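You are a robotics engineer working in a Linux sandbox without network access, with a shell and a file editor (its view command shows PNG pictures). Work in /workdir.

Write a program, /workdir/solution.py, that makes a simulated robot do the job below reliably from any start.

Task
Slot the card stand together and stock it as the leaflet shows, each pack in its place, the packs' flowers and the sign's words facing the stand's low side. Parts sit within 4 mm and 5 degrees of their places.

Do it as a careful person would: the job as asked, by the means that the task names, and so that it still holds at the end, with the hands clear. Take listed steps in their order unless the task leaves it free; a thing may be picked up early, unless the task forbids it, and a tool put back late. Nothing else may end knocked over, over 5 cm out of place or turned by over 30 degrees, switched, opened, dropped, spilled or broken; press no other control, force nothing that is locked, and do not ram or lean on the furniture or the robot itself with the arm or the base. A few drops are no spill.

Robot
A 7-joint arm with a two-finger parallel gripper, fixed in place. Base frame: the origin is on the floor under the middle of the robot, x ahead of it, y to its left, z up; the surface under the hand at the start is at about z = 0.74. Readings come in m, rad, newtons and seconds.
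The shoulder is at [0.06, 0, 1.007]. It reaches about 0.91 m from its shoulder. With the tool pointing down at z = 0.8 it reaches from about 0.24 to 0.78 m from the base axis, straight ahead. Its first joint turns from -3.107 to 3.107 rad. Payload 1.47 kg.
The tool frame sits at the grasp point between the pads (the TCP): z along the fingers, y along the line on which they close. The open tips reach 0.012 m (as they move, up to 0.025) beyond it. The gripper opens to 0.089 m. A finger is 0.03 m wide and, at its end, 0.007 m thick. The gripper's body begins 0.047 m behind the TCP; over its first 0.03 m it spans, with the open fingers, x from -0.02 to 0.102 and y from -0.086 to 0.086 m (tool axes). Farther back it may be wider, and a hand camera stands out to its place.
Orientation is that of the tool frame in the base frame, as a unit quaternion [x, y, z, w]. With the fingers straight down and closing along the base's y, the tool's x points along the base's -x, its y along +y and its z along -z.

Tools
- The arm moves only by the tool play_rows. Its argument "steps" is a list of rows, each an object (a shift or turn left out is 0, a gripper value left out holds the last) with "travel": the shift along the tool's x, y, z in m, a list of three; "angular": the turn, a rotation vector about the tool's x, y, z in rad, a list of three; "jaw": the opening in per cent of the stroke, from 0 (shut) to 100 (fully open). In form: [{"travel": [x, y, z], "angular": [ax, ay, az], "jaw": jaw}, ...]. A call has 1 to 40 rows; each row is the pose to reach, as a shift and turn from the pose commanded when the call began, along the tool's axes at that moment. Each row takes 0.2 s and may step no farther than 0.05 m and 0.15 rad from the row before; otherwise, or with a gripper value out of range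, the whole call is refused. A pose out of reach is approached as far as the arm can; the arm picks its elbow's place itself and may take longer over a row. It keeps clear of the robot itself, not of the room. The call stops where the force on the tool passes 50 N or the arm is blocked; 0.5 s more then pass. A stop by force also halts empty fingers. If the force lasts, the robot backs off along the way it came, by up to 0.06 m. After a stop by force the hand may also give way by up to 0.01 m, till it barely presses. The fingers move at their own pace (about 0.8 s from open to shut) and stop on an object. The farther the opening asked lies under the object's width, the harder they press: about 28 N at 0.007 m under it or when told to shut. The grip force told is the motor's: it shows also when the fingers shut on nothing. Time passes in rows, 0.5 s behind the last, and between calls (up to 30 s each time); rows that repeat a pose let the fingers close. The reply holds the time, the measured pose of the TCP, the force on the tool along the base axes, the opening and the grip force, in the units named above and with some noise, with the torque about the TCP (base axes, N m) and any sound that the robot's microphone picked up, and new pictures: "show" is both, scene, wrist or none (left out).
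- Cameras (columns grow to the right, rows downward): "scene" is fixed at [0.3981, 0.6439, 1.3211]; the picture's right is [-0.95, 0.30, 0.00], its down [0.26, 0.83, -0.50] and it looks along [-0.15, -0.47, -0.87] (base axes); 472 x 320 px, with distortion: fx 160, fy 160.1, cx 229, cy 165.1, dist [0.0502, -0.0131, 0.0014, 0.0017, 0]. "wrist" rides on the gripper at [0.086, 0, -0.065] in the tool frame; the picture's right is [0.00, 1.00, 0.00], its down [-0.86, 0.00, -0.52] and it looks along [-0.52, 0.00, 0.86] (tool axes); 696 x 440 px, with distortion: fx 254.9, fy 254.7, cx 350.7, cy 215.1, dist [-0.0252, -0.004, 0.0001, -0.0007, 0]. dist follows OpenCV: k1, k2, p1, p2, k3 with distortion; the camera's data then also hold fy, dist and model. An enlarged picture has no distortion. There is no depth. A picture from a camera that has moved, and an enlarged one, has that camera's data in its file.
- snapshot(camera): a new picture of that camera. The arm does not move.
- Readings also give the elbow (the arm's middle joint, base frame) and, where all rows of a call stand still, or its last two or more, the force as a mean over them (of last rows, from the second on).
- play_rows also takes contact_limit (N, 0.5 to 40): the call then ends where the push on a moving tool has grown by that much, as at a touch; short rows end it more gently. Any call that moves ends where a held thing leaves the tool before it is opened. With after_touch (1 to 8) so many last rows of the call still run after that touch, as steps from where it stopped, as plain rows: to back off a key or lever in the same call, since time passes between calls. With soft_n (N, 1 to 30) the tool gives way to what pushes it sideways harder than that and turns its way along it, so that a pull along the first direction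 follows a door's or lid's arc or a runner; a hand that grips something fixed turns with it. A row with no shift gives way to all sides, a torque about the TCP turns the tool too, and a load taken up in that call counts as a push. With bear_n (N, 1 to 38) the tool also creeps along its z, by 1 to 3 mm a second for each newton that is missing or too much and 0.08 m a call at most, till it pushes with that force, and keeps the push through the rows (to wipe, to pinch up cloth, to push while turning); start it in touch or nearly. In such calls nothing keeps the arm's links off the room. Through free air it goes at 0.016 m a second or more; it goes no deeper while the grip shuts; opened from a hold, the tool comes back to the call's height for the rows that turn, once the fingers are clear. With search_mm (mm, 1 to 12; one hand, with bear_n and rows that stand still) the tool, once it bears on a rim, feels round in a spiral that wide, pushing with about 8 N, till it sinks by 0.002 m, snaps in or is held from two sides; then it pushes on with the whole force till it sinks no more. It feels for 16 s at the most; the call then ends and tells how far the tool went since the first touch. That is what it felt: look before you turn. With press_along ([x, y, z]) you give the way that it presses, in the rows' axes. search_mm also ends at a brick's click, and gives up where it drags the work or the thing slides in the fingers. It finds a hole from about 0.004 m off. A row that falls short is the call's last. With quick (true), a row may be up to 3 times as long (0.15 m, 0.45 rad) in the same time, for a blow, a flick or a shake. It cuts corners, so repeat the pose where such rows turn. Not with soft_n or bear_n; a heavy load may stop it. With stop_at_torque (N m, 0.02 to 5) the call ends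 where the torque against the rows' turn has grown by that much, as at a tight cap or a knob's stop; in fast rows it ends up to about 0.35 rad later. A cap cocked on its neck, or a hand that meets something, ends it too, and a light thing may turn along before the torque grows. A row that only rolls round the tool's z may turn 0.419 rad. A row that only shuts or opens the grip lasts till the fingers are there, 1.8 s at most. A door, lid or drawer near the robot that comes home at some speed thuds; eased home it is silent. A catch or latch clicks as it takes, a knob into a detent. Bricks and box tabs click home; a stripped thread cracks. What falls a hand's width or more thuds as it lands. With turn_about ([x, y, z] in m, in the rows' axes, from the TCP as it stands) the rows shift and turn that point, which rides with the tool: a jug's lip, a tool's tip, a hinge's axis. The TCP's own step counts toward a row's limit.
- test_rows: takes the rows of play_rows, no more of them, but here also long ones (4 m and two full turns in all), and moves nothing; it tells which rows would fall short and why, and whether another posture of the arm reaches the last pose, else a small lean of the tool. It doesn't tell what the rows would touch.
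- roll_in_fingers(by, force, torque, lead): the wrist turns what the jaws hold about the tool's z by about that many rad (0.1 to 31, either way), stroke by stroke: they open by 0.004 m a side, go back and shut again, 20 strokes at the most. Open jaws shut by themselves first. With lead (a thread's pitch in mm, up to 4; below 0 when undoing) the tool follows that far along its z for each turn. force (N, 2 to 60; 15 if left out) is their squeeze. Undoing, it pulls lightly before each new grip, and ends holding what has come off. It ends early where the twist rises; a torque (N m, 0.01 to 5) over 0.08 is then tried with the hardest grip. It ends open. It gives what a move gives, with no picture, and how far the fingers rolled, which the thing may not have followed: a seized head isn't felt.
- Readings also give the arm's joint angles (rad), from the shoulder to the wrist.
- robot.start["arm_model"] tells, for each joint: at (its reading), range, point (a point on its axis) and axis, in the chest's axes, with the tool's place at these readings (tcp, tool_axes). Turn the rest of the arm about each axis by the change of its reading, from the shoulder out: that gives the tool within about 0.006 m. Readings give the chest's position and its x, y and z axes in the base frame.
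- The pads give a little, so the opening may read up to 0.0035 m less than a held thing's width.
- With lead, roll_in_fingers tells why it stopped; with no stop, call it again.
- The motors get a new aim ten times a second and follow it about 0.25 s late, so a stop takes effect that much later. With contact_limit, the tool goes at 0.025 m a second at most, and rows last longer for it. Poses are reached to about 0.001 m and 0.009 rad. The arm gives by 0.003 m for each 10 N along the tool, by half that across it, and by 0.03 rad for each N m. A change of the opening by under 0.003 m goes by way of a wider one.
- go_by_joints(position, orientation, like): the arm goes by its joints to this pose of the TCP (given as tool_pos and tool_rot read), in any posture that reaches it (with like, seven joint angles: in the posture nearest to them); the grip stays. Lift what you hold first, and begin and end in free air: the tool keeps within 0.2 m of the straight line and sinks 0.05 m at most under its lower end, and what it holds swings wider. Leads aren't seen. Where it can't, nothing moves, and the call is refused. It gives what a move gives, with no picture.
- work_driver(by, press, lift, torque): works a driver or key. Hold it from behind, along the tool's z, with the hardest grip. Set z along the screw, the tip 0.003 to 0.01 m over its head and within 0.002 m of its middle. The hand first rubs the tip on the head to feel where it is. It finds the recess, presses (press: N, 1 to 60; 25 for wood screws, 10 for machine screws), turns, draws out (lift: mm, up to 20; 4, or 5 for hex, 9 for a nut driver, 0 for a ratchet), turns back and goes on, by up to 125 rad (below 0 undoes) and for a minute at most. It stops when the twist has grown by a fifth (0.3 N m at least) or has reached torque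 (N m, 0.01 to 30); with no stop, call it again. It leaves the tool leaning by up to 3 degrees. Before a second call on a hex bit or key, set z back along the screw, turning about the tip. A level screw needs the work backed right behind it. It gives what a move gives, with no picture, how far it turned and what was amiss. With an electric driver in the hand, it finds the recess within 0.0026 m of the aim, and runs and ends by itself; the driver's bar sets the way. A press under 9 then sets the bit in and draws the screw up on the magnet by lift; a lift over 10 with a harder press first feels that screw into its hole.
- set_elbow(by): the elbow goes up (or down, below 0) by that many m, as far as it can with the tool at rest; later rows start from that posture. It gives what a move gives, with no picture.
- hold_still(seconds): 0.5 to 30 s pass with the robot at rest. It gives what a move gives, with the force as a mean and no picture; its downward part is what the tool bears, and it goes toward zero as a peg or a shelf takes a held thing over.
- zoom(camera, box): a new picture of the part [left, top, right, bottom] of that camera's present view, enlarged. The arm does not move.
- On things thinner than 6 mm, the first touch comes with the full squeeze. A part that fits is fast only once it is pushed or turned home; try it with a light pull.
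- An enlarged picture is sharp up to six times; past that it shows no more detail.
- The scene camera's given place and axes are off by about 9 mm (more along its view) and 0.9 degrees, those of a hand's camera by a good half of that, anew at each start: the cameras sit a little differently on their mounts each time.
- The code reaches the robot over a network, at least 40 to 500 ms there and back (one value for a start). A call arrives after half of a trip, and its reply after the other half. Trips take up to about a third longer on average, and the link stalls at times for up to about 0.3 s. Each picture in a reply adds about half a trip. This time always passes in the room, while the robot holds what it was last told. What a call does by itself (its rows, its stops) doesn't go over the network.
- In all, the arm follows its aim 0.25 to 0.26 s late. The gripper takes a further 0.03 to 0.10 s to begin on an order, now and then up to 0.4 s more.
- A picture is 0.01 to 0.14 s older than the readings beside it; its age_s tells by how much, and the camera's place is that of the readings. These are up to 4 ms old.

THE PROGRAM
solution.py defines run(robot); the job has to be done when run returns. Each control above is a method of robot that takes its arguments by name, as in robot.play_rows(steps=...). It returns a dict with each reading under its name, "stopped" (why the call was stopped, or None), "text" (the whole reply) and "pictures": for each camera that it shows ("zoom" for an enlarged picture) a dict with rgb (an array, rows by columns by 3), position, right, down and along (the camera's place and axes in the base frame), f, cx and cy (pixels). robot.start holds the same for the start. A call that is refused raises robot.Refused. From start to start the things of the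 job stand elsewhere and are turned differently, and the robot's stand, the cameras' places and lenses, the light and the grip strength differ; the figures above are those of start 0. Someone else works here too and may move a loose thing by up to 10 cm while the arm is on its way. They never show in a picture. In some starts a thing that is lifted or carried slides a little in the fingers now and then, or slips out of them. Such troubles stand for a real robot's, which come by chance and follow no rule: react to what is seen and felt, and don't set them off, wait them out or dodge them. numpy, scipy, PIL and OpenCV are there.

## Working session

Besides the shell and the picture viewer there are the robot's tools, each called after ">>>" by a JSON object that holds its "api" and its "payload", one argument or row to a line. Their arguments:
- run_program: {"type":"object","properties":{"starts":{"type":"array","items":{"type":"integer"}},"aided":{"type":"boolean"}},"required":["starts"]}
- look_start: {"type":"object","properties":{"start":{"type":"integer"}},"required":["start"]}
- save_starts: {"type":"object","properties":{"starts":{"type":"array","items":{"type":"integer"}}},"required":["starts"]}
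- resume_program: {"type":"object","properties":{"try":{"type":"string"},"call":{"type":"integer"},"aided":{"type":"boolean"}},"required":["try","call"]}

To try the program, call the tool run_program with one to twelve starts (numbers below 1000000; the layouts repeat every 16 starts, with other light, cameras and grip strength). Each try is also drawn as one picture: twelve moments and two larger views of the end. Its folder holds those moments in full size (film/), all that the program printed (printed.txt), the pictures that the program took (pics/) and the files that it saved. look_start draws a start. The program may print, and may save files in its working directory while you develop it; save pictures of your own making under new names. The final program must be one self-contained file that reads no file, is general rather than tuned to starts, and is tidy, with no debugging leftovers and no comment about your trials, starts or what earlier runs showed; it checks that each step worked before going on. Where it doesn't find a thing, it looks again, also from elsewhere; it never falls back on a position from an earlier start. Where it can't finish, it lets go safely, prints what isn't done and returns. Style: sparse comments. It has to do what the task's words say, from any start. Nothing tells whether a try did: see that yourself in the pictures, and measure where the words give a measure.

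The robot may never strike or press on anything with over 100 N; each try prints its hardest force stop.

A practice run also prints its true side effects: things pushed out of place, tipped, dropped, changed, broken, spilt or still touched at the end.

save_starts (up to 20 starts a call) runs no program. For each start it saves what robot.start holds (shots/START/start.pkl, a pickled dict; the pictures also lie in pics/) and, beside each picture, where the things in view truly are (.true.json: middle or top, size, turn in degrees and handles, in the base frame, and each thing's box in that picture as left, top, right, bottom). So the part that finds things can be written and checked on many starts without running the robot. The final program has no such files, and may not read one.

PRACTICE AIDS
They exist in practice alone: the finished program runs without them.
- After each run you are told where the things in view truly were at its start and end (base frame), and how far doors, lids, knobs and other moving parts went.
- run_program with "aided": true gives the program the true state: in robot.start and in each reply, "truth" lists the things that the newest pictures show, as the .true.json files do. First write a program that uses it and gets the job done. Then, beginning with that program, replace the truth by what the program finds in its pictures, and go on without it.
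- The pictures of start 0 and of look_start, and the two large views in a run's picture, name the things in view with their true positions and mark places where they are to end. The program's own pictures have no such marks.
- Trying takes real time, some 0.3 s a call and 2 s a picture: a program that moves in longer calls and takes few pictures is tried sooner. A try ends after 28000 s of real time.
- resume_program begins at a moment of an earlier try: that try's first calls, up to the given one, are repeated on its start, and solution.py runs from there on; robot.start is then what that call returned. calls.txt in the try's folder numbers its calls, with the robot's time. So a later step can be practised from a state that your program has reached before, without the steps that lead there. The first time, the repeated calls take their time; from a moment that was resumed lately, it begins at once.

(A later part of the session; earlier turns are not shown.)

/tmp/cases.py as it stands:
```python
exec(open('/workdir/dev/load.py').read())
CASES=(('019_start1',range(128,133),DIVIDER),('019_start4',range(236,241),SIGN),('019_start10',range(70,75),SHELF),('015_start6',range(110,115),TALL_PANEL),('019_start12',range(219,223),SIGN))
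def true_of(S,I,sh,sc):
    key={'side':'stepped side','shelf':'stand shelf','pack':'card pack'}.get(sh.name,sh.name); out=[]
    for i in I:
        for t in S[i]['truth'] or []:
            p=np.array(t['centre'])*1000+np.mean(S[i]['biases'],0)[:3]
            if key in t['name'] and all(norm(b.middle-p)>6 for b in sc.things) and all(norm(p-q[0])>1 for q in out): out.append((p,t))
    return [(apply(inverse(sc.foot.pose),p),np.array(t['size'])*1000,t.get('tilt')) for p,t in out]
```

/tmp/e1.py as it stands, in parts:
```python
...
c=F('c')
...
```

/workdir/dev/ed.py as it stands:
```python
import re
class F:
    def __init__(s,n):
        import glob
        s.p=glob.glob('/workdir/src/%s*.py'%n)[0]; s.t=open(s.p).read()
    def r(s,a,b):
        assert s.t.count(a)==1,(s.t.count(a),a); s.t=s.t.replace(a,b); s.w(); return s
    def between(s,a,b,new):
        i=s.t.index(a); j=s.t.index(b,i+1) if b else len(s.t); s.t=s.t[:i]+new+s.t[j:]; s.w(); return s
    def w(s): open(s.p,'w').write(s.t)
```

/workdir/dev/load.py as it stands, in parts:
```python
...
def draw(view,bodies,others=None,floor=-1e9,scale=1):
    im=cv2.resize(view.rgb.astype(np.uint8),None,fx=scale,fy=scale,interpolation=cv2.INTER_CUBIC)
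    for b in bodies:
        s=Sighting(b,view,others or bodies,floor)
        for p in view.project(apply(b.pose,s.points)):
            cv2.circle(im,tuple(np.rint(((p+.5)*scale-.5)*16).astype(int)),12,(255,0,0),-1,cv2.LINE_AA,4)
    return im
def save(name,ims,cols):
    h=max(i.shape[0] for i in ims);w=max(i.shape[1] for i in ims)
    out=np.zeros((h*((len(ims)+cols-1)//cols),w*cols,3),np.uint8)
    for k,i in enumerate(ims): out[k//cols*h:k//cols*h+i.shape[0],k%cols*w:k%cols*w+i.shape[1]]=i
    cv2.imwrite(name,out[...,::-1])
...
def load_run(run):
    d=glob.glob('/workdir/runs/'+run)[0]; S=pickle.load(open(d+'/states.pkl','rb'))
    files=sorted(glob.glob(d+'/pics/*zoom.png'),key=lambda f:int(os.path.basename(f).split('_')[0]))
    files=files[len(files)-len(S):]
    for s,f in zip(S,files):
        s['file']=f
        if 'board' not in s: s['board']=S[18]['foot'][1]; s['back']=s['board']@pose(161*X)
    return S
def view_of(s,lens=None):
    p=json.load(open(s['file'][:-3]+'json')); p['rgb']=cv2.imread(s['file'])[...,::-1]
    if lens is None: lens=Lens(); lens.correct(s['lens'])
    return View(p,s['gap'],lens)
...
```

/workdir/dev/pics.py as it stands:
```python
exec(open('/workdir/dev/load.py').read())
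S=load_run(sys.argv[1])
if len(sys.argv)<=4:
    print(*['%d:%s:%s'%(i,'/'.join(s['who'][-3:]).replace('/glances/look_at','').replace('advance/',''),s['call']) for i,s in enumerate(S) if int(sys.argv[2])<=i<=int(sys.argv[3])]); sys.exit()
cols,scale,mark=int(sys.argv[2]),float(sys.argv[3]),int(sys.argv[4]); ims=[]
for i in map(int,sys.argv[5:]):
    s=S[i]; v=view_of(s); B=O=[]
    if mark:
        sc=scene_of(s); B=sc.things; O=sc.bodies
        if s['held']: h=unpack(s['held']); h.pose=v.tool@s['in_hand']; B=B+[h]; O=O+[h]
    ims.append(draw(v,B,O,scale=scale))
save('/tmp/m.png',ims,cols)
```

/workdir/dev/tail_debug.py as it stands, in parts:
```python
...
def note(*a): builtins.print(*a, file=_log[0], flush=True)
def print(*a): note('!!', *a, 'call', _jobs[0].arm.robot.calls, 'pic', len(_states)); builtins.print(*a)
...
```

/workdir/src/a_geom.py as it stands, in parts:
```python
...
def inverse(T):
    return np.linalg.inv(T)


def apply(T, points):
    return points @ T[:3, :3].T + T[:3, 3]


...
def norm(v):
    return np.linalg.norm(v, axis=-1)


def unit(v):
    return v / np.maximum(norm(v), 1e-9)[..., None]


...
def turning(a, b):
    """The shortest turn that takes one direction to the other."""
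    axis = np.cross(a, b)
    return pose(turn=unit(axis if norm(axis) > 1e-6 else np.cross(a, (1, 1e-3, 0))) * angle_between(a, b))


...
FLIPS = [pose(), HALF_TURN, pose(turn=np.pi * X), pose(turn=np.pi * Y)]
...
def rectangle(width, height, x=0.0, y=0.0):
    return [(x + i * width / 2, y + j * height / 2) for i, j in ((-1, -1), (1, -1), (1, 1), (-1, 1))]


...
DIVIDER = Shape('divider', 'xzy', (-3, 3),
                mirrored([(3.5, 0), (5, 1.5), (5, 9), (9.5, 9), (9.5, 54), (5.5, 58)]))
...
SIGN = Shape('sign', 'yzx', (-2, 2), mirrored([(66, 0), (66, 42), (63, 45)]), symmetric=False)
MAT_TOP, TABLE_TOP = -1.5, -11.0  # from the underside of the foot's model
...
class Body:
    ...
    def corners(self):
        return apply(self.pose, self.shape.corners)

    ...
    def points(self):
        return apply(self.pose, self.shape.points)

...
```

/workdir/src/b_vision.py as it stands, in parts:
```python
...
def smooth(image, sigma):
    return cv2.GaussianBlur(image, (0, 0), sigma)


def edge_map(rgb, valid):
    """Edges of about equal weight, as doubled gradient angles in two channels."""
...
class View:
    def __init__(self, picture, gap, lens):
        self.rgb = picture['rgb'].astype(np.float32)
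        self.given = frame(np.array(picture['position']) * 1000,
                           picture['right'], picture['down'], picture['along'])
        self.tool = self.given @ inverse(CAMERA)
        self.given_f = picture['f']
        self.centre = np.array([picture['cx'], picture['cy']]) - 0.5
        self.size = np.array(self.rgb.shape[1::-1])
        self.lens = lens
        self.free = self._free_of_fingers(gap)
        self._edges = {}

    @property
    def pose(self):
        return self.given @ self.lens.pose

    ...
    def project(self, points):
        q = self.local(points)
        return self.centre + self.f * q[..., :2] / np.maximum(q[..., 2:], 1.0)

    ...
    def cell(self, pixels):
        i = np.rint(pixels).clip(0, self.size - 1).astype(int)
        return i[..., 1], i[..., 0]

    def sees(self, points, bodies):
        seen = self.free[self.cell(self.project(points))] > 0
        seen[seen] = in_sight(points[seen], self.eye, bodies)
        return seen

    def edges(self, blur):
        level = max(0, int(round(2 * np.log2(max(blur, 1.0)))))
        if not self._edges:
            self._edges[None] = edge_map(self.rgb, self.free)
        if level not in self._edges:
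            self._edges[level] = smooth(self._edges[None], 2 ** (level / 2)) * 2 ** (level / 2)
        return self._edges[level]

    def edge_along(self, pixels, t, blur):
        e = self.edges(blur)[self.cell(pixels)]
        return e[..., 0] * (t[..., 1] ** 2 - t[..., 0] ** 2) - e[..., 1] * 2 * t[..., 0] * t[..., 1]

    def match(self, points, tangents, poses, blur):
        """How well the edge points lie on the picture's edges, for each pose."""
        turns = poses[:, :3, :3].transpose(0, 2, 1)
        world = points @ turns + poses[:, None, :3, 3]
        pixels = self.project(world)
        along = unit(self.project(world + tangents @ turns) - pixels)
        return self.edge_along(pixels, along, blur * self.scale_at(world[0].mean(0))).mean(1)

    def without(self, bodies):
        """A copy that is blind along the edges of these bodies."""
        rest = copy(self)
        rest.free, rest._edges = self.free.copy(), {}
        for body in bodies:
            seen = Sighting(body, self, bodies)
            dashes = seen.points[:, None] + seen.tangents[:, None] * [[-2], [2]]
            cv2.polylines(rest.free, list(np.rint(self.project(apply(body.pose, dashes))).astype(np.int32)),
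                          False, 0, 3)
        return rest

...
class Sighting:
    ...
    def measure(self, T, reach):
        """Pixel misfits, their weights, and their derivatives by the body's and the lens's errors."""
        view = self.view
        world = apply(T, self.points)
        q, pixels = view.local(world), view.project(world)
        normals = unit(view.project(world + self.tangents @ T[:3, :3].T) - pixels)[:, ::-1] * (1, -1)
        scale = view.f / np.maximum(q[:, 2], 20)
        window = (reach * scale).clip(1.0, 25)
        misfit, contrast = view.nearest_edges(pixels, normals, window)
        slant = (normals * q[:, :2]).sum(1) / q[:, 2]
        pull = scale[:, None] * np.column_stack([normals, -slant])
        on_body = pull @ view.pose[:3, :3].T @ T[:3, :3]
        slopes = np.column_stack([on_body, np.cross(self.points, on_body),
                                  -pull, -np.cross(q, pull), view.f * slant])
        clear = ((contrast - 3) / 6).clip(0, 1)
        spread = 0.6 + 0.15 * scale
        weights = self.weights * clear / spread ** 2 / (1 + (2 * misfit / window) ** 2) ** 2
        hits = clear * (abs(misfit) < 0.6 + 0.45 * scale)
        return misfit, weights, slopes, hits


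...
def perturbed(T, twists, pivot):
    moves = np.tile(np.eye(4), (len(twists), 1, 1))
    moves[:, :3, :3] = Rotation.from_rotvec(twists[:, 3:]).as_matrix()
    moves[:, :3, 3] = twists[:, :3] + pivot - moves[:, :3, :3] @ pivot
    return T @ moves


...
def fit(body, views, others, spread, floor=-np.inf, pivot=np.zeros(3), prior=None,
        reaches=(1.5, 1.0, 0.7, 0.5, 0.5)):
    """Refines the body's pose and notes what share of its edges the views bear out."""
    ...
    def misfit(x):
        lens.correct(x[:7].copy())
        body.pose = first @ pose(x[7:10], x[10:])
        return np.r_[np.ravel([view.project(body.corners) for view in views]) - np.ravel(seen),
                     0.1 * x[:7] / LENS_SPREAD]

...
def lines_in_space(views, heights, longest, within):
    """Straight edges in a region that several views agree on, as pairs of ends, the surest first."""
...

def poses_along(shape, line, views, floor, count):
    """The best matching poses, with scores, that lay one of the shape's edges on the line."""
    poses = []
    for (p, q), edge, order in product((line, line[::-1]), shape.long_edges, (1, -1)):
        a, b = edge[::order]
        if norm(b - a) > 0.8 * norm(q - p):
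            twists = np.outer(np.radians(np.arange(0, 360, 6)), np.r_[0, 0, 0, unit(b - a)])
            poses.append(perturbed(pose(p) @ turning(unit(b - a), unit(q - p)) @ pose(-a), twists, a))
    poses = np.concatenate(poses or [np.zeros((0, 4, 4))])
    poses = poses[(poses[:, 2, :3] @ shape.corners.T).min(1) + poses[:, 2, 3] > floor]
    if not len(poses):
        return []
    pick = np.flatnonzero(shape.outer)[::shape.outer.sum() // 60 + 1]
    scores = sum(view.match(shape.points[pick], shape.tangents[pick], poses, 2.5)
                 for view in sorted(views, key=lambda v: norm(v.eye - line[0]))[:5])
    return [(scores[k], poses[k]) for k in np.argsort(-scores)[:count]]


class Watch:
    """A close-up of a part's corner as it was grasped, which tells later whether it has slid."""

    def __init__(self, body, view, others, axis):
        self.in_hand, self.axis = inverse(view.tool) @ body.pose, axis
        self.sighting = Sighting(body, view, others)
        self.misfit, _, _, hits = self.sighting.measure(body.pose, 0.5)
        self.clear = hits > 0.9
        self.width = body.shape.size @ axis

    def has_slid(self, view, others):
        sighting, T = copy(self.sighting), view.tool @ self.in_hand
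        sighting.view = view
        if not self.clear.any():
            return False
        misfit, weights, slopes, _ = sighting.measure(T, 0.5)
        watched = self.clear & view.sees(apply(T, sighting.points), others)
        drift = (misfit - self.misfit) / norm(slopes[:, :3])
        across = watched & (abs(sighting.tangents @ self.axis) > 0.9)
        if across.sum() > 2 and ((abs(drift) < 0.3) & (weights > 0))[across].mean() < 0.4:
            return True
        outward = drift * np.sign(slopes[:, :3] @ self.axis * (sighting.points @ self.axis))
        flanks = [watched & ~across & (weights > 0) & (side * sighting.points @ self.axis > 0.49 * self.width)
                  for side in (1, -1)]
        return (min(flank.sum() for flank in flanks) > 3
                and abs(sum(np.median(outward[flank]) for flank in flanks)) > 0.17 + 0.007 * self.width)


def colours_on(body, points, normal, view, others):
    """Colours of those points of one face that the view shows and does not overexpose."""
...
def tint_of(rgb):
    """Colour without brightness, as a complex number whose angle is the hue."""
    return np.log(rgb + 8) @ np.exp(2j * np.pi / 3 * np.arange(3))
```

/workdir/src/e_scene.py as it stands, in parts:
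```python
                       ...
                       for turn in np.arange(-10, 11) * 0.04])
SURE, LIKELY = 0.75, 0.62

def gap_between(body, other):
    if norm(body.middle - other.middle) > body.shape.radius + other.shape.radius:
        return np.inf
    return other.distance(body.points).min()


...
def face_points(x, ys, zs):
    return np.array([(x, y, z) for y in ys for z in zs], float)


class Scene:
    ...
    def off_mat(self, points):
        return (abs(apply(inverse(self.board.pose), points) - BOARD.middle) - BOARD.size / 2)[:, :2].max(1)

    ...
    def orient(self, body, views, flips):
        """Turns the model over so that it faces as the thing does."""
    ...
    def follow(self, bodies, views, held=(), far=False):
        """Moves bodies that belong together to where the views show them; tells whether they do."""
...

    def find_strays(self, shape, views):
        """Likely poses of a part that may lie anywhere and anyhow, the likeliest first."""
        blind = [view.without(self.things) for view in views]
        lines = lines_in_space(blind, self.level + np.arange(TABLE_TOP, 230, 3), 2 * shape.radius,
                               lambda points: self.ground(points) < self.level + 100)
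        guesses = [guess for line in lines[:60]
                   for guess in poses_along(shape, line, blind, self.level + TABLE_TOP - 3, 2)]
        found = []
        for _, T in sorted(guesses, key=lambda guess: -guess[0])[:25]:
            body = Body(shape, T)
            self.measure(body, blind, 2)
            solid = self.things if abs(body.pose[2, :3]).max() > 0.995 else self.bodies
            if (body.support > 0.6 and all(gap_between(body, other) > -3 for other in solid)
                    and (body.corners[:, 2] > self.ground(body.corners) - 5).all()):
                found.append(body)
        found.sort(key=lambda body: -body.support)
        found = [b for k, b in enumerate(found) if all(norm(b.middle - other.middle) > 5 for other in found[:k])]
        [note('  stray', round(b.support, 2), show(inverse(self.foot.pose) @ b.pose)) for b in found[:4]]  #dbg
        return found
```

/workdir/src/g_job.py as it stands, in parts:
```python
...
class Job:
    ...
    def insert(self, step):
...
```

View /tmp/m.png

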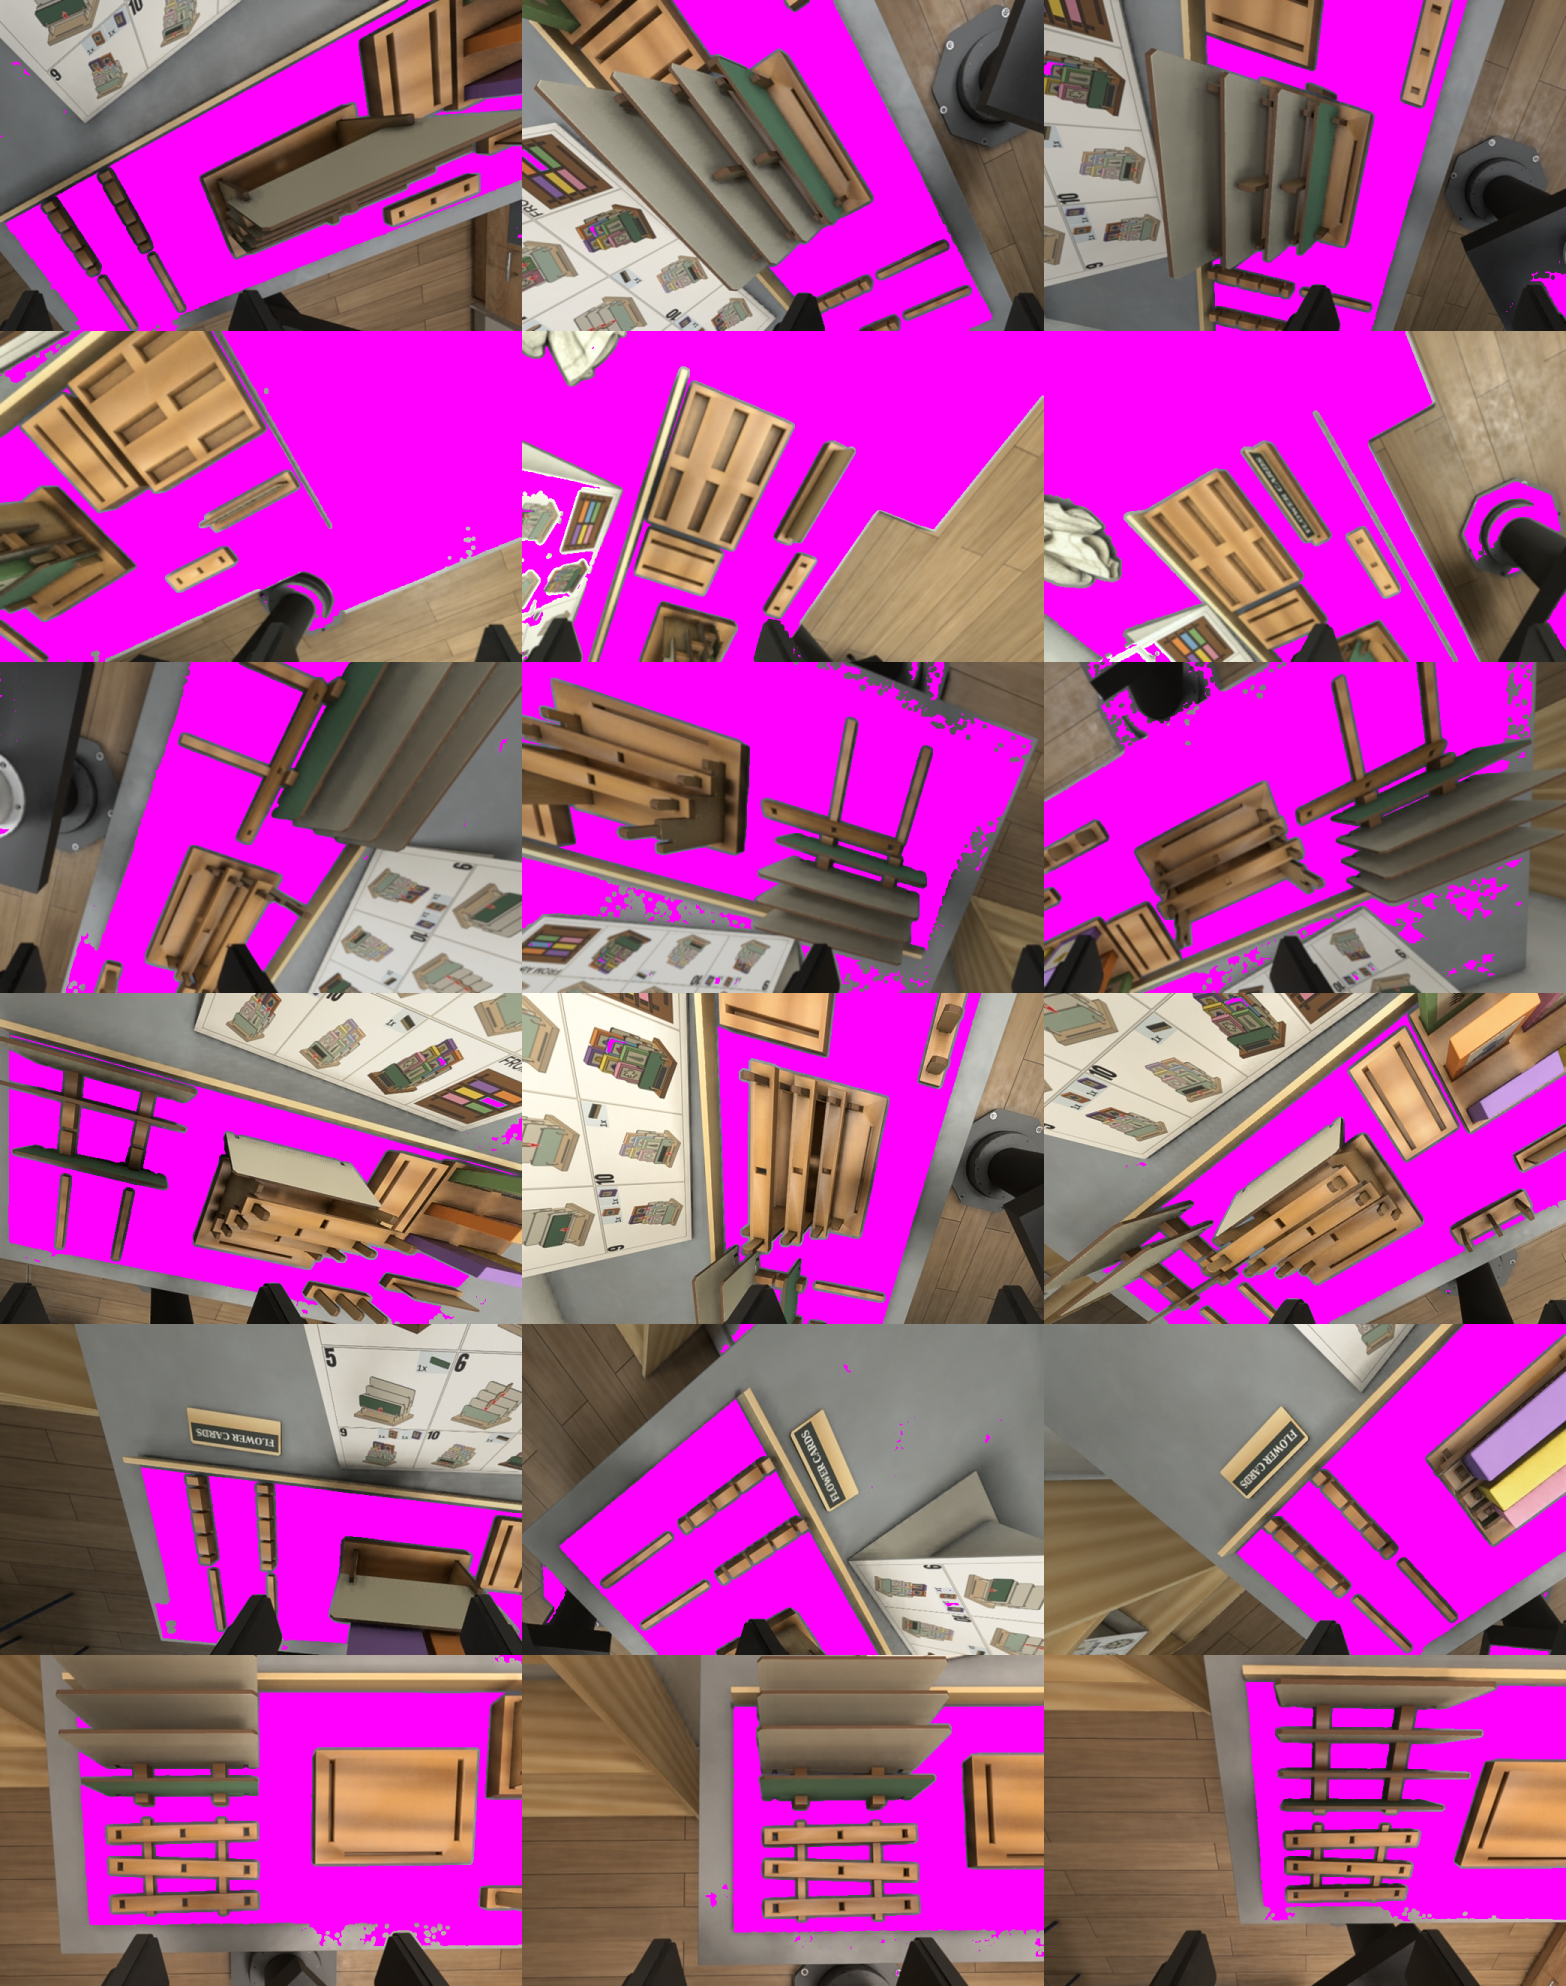

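```bash
cd /workdir && cat > /tmp/e6.py <<'E'
import sys; sys.path.insert(0,'/workdir/dev')
from ed import F
b=F('b')
b.r("""        self._edges = {}

    @property""","""        self.bare = np.zeros(self.free.shape, np.uint8)  # how many pixels deep in bare mat
        self._edges = {}

    @property""")
b.r("edge_map(self.rgb, self.free)","edge_map(self.rgb, self.free * (self.bare < 3))")
b.between("    def edge_along","    def match",'''    def edge_along(self, pixels, t, blur):
        cells = self.cell(pixels)
        e = self.edges(blur)[cells]
        return (e[..., 0] * (t[..., 1] ** 2 - t[..., 0] ** 2) - e[..., 1] * 2 * t[..., 0] * t[..., 1]
                - (self.bare[cells] > 1 + 1.5 * blur))

''')
b.between("    def without","        for body in bodies:\n            seen = Sighting",'''    def without(self, bodies, tint=None):
        """A copy that is blind along the edges of these bodies and takes that tint for bare mat."""
        rest = copy(self)
        rest.free, rest._edges = self.free.copy(), {}
        if tint is not None:
            bare = (abs(tint_of(smooth(self.rgb, 1.0)) - tint) < 0.15).astype(np.uint8) * self.free
            rest.bare = cv2.distanceTransform(bare, cv2.DIST_L2, 3).clip(0, 255).astype(np.uint8)
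''')
b.r("clear = ((contrast - 3) / 6).clip(0, 1)","clear = ((contrast - 3) / 6).clip(0, 1) * (view.bare[view.cell(pixels + misfit[:, None] * normals)] < 3)")
b.between("def poses_along","class Watch",'''def poses_along(shape, line, views, floor, count):
    """The best matching poses, with scores, that lay one of the shape's edges on the line."""
    poses = []
    for (p, q), edge, order in product((line, line[::-1]), shape.long_edges, (1, -1)):
        a, b = edge[::order]
        if norm(b - a) > 0.8 * norm(q - p):
            twists = np.outer(np.radians(np.arange(0, 360, 6)), np.r_[0, 0, 0, unit(b - a)])
            poses.append(perturbed(pose(p) @ turning(unit(b - a), unit(q - p)) @ pose(-a), twists, a))
    poses = np.concatenate(poses or [np.zeros((0, 4, 4))])
    poses = poses[(poses[:, 2, :3] @ shape.corners.T).min(1) + poses[:, 2, 3] > floor]
    if not len(poses):
        return []
    pick = np.flatnonzero(shape.outer)[::shape.outer.sum() // 60 + 1]
    scores = sum(view.match(shape.points[pick], shape.tangents[pick], poses, 2.5)
                 for view in sorted(views, key=lambda v: norm(v.eye - line[0]))[:8])
    return [(scores[k], poses[k]) for k in np.argsort(-scores)[:count]]


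def distinct(bodies, by):
    """Those bodies that do not take up the same place as an earlier one."""
    taken = []
    for body in bodies:
        if all(norm(body.corners[:, None] - corners).min(1).max() > by for corners in taken):
            taken.append(body.corners)
            yield body


''')
e=F('e')
e.between("    def find_strays",None,'''    def could_rest(self, body, slack):
        """Whether the body touches something and cuts through nothing."""
        gaps = [gap_between(body, other) for other in self.bodies + [self.board] if other is not body]
        return abs(min(body.corners[:, 2].min() - self.level - TABLE_TOP, *gaps)) < slack

    def unexplained(self, views, known, colour):
        """The views without the edges of the known bodies and, if the colour differs from it, the mat."""
        rest = []
        for view in views:
            mat = colours_on(self.board, MAT_POINTS, Z, view, self.bodies)
            rest.append(view.without(known, tint_of(np.median(mat, 0)) if len(mat) > 20 and colour != 'blue' else None))
        return rest

    def find_strays(self, shape, colour, views):
        """Likely poses of a part that may lie anyhow, first on the board and then beside it."""
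        known = [replace(body) for body in self.things]
        for body in known:
            fit(body, views, known + self.racks, (1, 1, 0.5, 0.02, 0.02, 0.01), pivot=body.shape.middle)
        views = self.unexplained(views, known + self.racks + [self.board], colour)
        for top, within in ((230, lambda points: self.off_mat(points) < 15),
                            (30, lambda points: abs(self.off_mat(points) - 100) < 100)):
            lines = lines_in_space(views, self.level + np.arange(TABLE_TOP, top, 3), 2 * shape.radius, within)
            guesses = [guess for line in lines[:80]
                       for guess in poses_along(shape, line, views, self.level + TABLE_TOP - 3, 12)]
            guesses = distinct((Body(shape, T) for _, T in sorted(guesses, key=lambda guess: -guess[0])), 4)
            found = list(islice((body for body in guesses if self.could_rest(body, 7)), 30))
            for body in found:
                self.measure(body, views, 2)
            found = [body for body in found if body.support > 0.5 and self.could_rest(body, 3)]
            found = list(distinct(sorted(found, key=lambda body: -body.support), 5))
            [note('  stray', round(b.support, 2), apply(inverse(self.foot.pose), b.middle), b.pose[2, :3]) for b in found[:4]]  #dbg
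            yield found
''')
e.r("SURE, LIKELY","MAT_POINTS = np.array([(x, y, MAT_TOP) for x in range(-150, 141, 10) for y in range(-400, 401, 10)])\nSURE, LIKELY")
E
python3 /tmp/e6.py
cat > /tmp/f3.py <<'E'
exec(open('/tmp/cases.py').read())
for run,I,sh in CASES+(('019_start3',range(207,212),SIGN),('019_start1',range(128,143),DIVIDER)):
    S=load_run(run); sc=scene_of(S[I[-1]]); V=[view_of(S[i]) for i in I]
    sc.follow([sc.board]+sc.racks,V); sc.follow(sc.stand,V); t=time.time()
    print(run,true_of(S,I,sh,sc)); list(sc.find_strays(sh,'',V)); print(time.time()-t)
E
python3 /tmp/f3.py | grep -v "board\|foot"; python3 dev/pics.py 019_start3 203 215;  python3 dev/pics.py 019_start1 126 150
```

```text
019_start1 [(array([ -20.52, -111.41,   27.24]), array([19.,  6., 58.]), 0)]
  stray 0.66 [19.54 59.67 97.73] [-0.84  0.52  0.12]
  stray 0.58 [19.34 67.35 99.45] [-0.82  0.57  0.04]
  stray 0.56 [19.1  68.15 98.2 ] [-0.85  0.5   0.18]
  stray 0.5 [ 13.06  58.2  106.79] [-0.82  0.56  0.12]
  stray 0.65 [ 262.54 -136.17   -2.18] [ 0.66 -0.75 -0.04]
  stray 0.63 [268.06  69.16  14.99] [-0.74 -0.05 -0.67]
  stray 0.57 [ 277.32 -193.12   16.56] [-0.4  -0.28  0.87]
  stray 0.52 [ 255.48 -141.25    0.28] [ 0.9   0.42 -0.14]
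20.177868604660034
019_start4 []
  stray 0.79 [ -91.73 -354.15   25.23] [0.03 0.   1.  ]
27.739815950393677
019_start10 [(array([-12.55, 234.33,   7.11]), array([196.,  21.,   9.]), 27)]
  stray 0.89 [-12.74 233.82   7.06] [-0.4   0.01  0.92]
  stray 0.85 [-13.31 233.76   5.85] [-0.07 -0.01  1.  ]
  stray 0.74 [-12.13 233.35   6.2 ] [ 0.28  0.02 -0.96]
  stray 0.54 [-12.36 206.68   8.14] [0.31 0.01 0.95]
  stray 0.53 [241.27  -4.09  -0.11] [-1.  0. -0.]
  stray 0.52 [245.64  -5.34   2.74] [ 0.91 -0.    0.41]
  stray 0.5 [243.78  -6.56  -2.58] [-0.98  0.   -0.2 ]
34.03663110733032
015_start6 [(array([74.82, 10.37, 38.67]), array([200.,   4.,  91.]), 28)]
  stray 0.93 [74.82 10.35 40.03] [-0.47  0.    0.88]
  stray 0.79 [74.78 10.21 39.82] [-0.47  0.   -0.88]
50.00884032249451
019_start12 []
  stray 0.55 [190.35 272.72   4.44] [-0.83  0.03 -0.56]
  stray 0.55 [189.99 279.67   5.41] [-0.83  0.05 -0.56]
  stray 0.52 [189.02 275.47   3.48] [-0.88 -0.04  0.48]
  stray 0.91 [205.12 275.94  -8.56] [ 1.   -0.01 -0.05]
  stray 0.78 [204.64 274.88  -5.38] [ 1.   -0.03  0.05]
24.402667999267578
019_start3 []
  stray 0.66 [110.77 279.13  21.18] [-1.    0.04 -0.01]
  stray 0.6 [110.65 279.13  22.73] [-0.98 -0.03 -0.2 ]
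  stray 0.58 [112.95 279.56  14.05] [-0.97 -0.04 -0.24]
26.90414261817932
019_start1 [(array([ -20.61, -111.37,   27.27]), array([19.,  6., 58.]), 0)]
66.41118454933167
203:complete/recover/find_stand:571 204:inspect:575 205:inspect:578 206:inspect:580 207:rounds_of_views:582 208:rounds_of_views:586 209:rounds_of_views:590 210:rounds_of_views:594 211:inspect:596 212:inspect:600 213:inspect:602 214:inspect:606 215:survey/<genexpr>/look_at:610
126:pick/close_up:334 127:complete/recover/find_stand:338 128:rounds_of_views:340 129:rounds_of_views:344 130:rounds_of_views:348 131:rounds_of_views:352 132:rounds_of_views:356 133:survey/<genexpr>/look_at:360 134:survey/<genexpr>/look_at:362 135:survey/<genexpr>/look_at:364 136:survey/<genexpr>/look_at:366 137:survey/<genexpr>/look_at:370 138:survey/<genexpr>/look_at:372 139:survey/<genexpr>/look_at:374 140:survey/<genexpr>/look_at:376 141:survey/<genexpr>/look_at:378 142:survey/<genexpr>/look_at:380 143:survey/<genexpr>/look_at:384 144:survey/<genexpr>/look_at:386 145:survey/<genexpr>/look_at:388 146:survey/<genexpr>/look_at:390 147:survey/<genexpr>/look_at:392 148:survey/<genexpr>/look_at:394 149:survey/<genexpr>/look_at:396 150:survey/<genexpr>/look_at:398
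```

```bash
cd /workdir && cat > /tmp/f5.py <<'E'
exec(open('/tmp/cases.py').read())
def rect(v,b,x,W,H,k=5):
    y,z=np.meshgrid(np.arange(W/2+6,-W/2-6,-1/k),np.arange(H+6,-6,-1/k))
    P=np.stack([np.full_like(y,x),y,z],-1); p=v.project(apply(b.pose,P)).astype(np.float32)
    im=cv2.remap(v.rgb,p,None,cv2.INTER_CUBIC).clip(0,255).astype(np.uint8)
    g=im.astype(float)
    pz=norm(np.gradient(np.median(g[:,k*12:-k*12],1),axis=0)); py=norm(np.gradient(np.median(g[k*12:k*int(6+H*.5)],0),axis=0))
    pk=lambda p,c:[(round(c[i],1),int(p[i])) for i in range(1,len(p)-1) if p[i]==p[max(0,i-4):i+5].max() and p[i]>5]
    print('z',pk(pz,z[:,0]),'y',pk(py,y[0]))
    for q in rectangle(W,H,0,H/2): cv2.circle(im,(int((W/2+6-q[0])*k),int((H+6-q[1])*k)),2,(255,0,0),-1)
    return im
ims=[]
S=load_run('019_start12'); I=range(219,223); sc=scene_of(S[I[-1]]); V=[view_of(S[i]) for i in I]
b=list(sc.find_strays(SIGN,'',V))[1][0]; sc.orient(b,V,FLIPS)
ims+=[rect(v,b,-2,132,45) for v in V[:3]]
S=load_run('015_start6'); sc=scene_of(S[19]); V=[view_of(s) for s in S[1:17]]
for col,x in (('yellow',-9),('purple',-9),('green',9)):
    b=[b for b in sc.loose if b.colour==col][0]; P=apply(b.pose,face_points(x,range(-35,36,5),range(20,100,5)))
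    v=max(V,key=lambda v: v.sees(P,[o for o in sc.bodies if o is not b]).mean()*(unit(v.eye-b.middle)@b.pose[:3,0])*np.sign(x))
    ims.append(rect(v,b,x,74,105))
save('/tmp/m.png',ims,3)
E
python3 /tmp/f5.py
```

```text
  stray 0.55 [189.96 276.87   4.95] [-0.83  0.   -0.56]
  stray 0.51 [190.57 272.96   3.62] [ 0.83 -0.04 -0.56]
  stray 0.89 [204.71 275.97  -8.39] [-1.    0.02 -0.04]
  stray 0.78 [204.39 274.74  -5.36] [ 1.   -0.03  0.05]
  stray 0.76 [205.19 273.91  -7.39] [ 1.   -0.02 -0.05]
  stray 0.63 [204.47 274.65  -3.04] [ 0.99  0.07 -0.08]
orient sign [1.171, 1.002, 1.003, 1.003]
z [(47.2, 14), (45.0, 28), (40.2, 24), (33.6, 17), (31.6, 8), (29.6, 7), (27.6, 6), (24.2, 17), (17.4, 21), (-0.0, 13)] y [(65.4, 14), (62.4, 22), (55.2, 23), (52.6, 21), (47.0, 21), (43.6, 15), (37.2, 14), (35.0, 24), (31.8, 21), (29.4, 14), (28.0, 7), (25.6, 13), (23.4, 15), (20.4, 10), (15.8, 8), (14.0, 14), (13.6, 14), (10.0, 18), (8.0, 5), (6.6, 10), (4.4, 23), (2.2, 13), (-0.8, 12), (-2.2, 15), (-10.0, 13), (-11.6, 27), (-15.0, 5), (-20.2, 11), (-21.4, 13), (-23.6, 17), (-25.8, 19), (-28.8, 22), (-31.4, 13), (-33.8, 13), (-35.4, 14), (-36.4, 12), (-38.6, 19), (-42.2, 16), (-44.4, 22), (-46.4, 14), (-48.0, 13), (-49.4, 6), (-54.0, 11), (-61.8, 27), (-65.0, 18)]
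z [(45.4, 19), (41.2, 26), (33.8, 22), (32.4, 8), (30.6, 6), (27.8, 6), (26.6, 9), (24.8, 20), (17.4, 23), (-0.6, 21)] y [(67.6, 20), (65.4, 30), (62.4, 22), (54.8, 29), (52.4, 28), (46.2, 25), (44.0, 29), (36.6, 19), (36.4, 19), (35.2, 30), (30.8, 27), (29.6, 19), (29.2, 19), (24.6, 22), (21.2, 5), (19.8, 19), (18.2, 16), (17.0, 19), (15.8, 14), (12.6, 28), (10.0, 26), (7.4, 7), (6.0, 13), (3.4, 29), (1.0, 29), (-1.6, 26), (-3.0, 23), (-11.0, 19), (-12.0, 27), (-20.8, 10), (-22.2, 9), (-25.2, 15), (-26.4, 19), (-29.6, 22), (-32.2, 11), (-35.4, 16), (-39.8, 17), (-43.4, 16), (-45.4, 18), (-45.6, 18), (-47.2, 15), (-49.0, 9), (-50.4, 5), (-52.2, 7), (-53.8, 6), (-55.2, 10), (-63.4, 22), (-66.2, 13)]
z [(47.0, 20), (45.4, 40), (40.6, 34), (33.8, 28), (32.4, 15), (29.6, 8), (27.8, 9), (24.4, 27), (17.6, 31), (-0.0, 21)] y [(65.2, 14), (62.2, 26), (55.0, 28), (52.6, 26), (47.4, 24), (44.0, 15), (37.6, 15), (35.2, 26), (32.0, 24), (29.8, 16), (26.4, 15), (24.0, 20), (20.6, 12), (18.6, 10), (16.6, 11), (14.2, 18), (11.2, 28), (8.4, 10), (6.8, 13), (4.2, 28), (2.0, 33), (-0.0, 23), (-1.8, 23), (-9.2, 24), (-11.0, 32), (-15.0, 5), (-19.8, 19), (-24.2, 23), (-28.2, 31), (-30.8, 33), (-32.8, 28), (-34.4, 23), (-38.4, 34), (-40.8, 32), (-43.6, 28), (-44.8, 23), (-48.0, 13), (-50.2, 9), (-51.8, 16), (-53.2, 14), (-60.8, 30), (-64.0, 29)]
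z [(105.2, 19), (98.6, 6), (77.0, 5), (74.8, 9), (59.8, 8), (49.8, 5), (46.4, 6)] y [(36.8, 15), (26.0, 6), (13.0, 17), (-9.6, 5), (-15.4, 16), (-26.2, 9), (-36.2, 7), (-38.8, 8)]
z [(106.4, 12), (99.4, 19), (96.8, 8), (73.2, 5), (30.8, 8), (9.0, 5)] y [(37.4, 9), (37.2, 9), (26.2, 23), (3.0, 21), (0.2, 21), (-25.6, 21), (-38.0, 6)]
z [] y []
```

View /tmp/m.png

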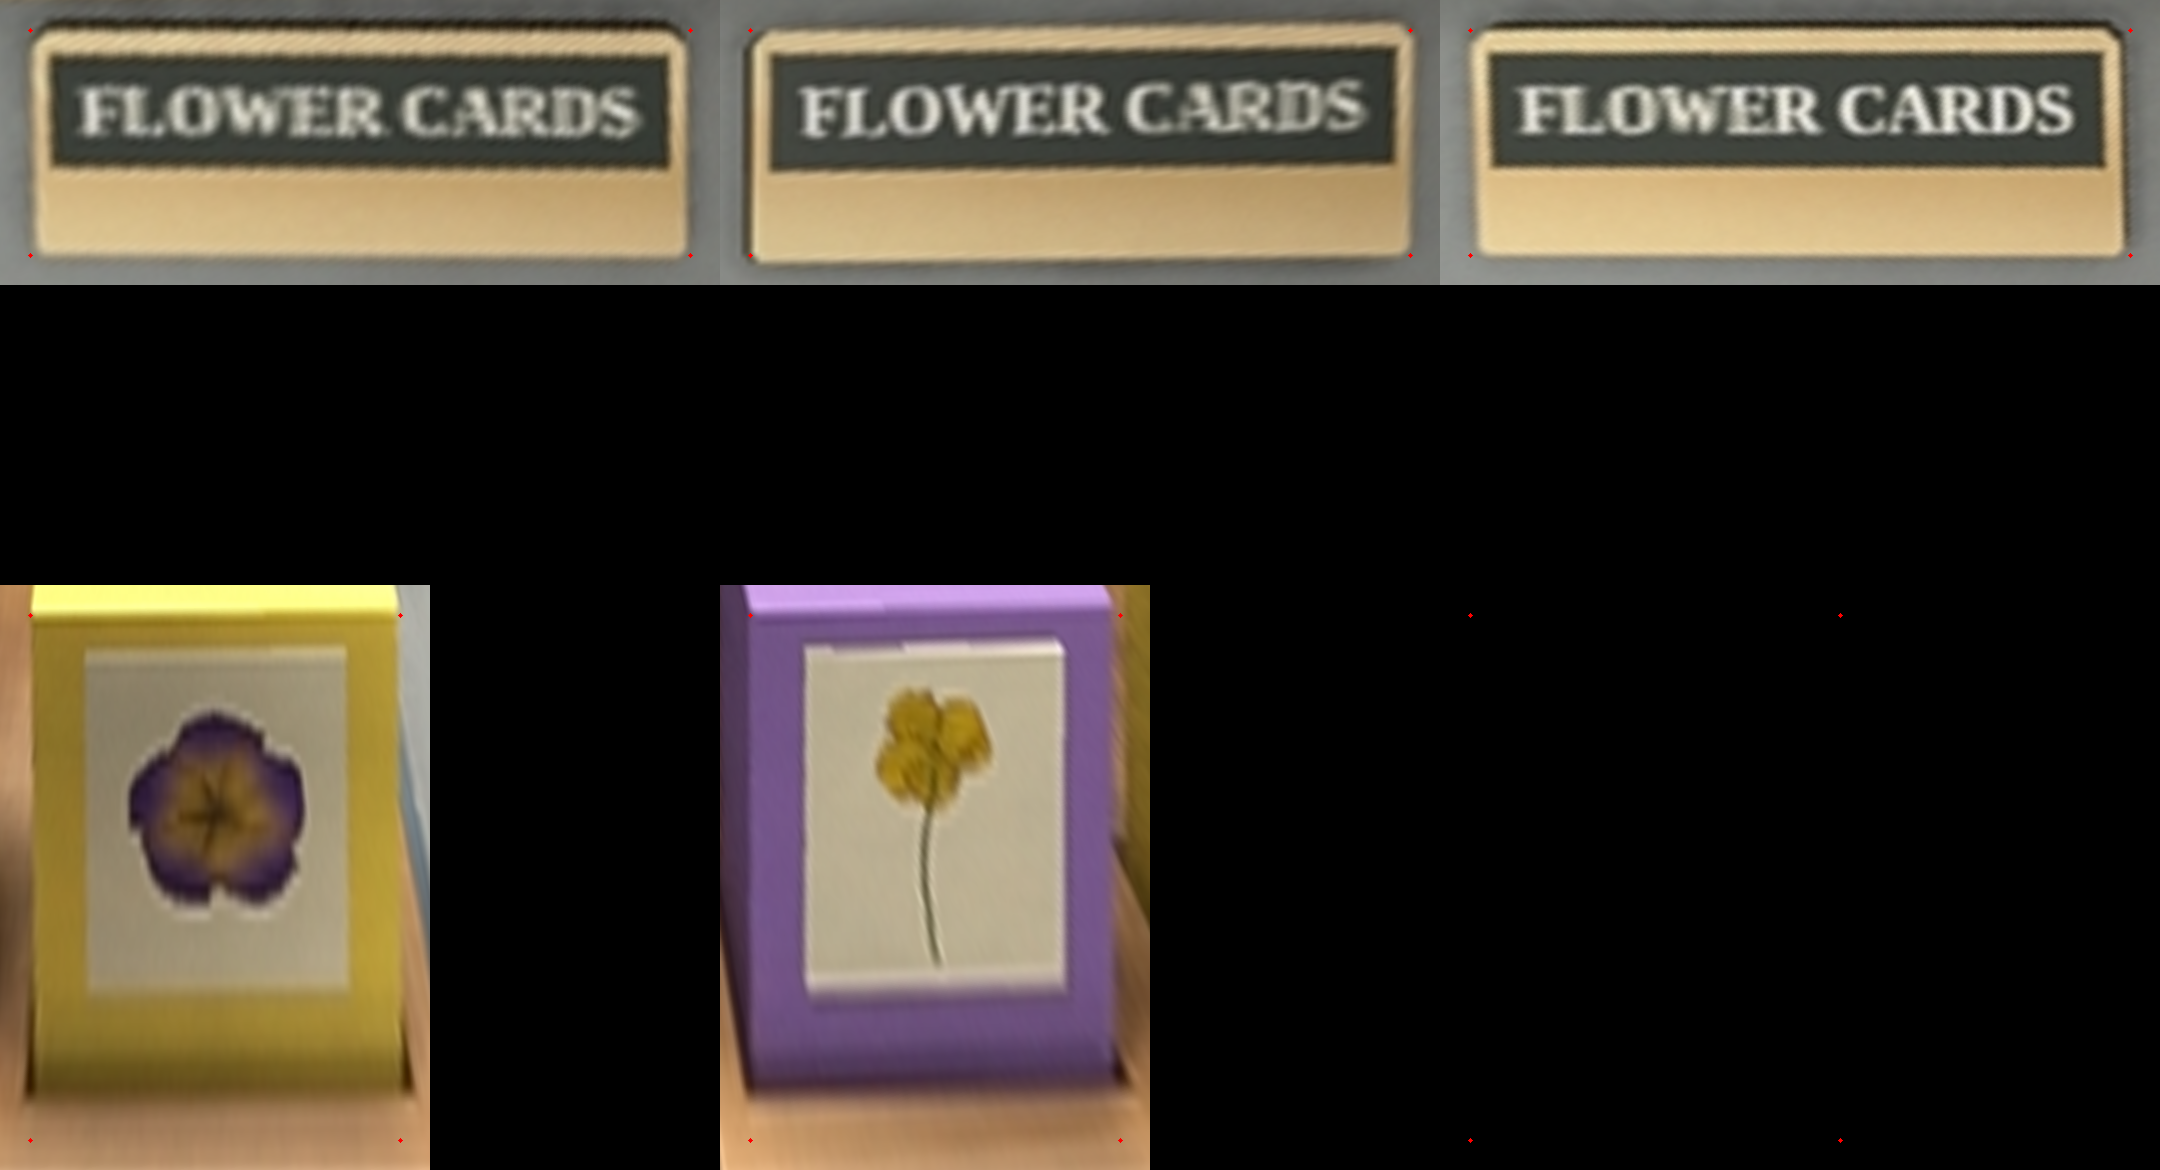

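```bash
cd /workdir && grep -ho '"name": "[a-z ]*sign[a-z ]*"[^}]*' shots/*/pics/*.true.json | head -1; cat > /tmp/f6.py <<'E'
exec(open('/tmp/cases.py').read())
S=load_run('019_start3'); I=range(207,211); sc=scene_of(S[I[-1]]); V=[view_of(S[i]) for i in I]
print({t['name']:t['size'] for s in S for t in s['truth'] or []})
sc.follow([sc.board]+sc.racks,V); sc.follow(sc.stand,V)
f=list(sc.find_strays(SIGN,'',V))
b=scene_of(S[211]).loose[-1]; print(b.support, apply(inverse(sc.foot.pose),b.middle))
for VV in (V,[view_of(S[i]) for i in range(211,215)]):
  for U in (VV,sc.unexplained(VV,sc.things,''),sc.unexplained(VV,sc.bodies+[sc.board],'')):
    c=replace(b); sc.measure(c,U,3); print(c.support,apply(inverse(sc.foot.pose),c.middle),sc.could_rest(c,3))
save('/tmp/m.png',[draw(v,[c],sc.bodies) for v in U],2)
E
python3 /tmp/f6.py
```

```text
{'stepped side': [0.104, 0.006, 0.135], 'low panel': [0.2, 0.004, 0.061], 'tall panel': [0.2, 0.004, 0.091], 'stand shelf': [0.196, 0.021, 0.009], 'divider': [0.019, 0.006, 0.058], 'pink card pack': [0.074, 0.018, 0.105], 'green card pack': [0.074, 0.018, 0.105], 'yellow card pack': [0.074, 0.018, 0.105], 'blue card pack': [0.074, 0.018, 0.105]}
  board 0.79 [-0.33  0.02 -0.17] [ 0.    0.   -0.02]
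  foot 0.94 [-0.8   0.39 -0.06] [ 0.    0.   -0.13]
  stray 0.78 [111.13 278.82  19.95] [-1.    0.01 -0.03]
0.7968764256679794 [110.65 278.59  21.47]
0.7131426446572268 [110.81 278.78  21.33] True
0.7714830480800141 [110.76 278.27  20.64] True
0.7682189625017449 [111.01 278.61  19.58] True
0.7104778353756825 [111.03 277.54  19.55] True
0.7145118031809586 [110.97 277.53  19.67] True
0.6946864886534119 [110.65 277.52  20.32] True
```

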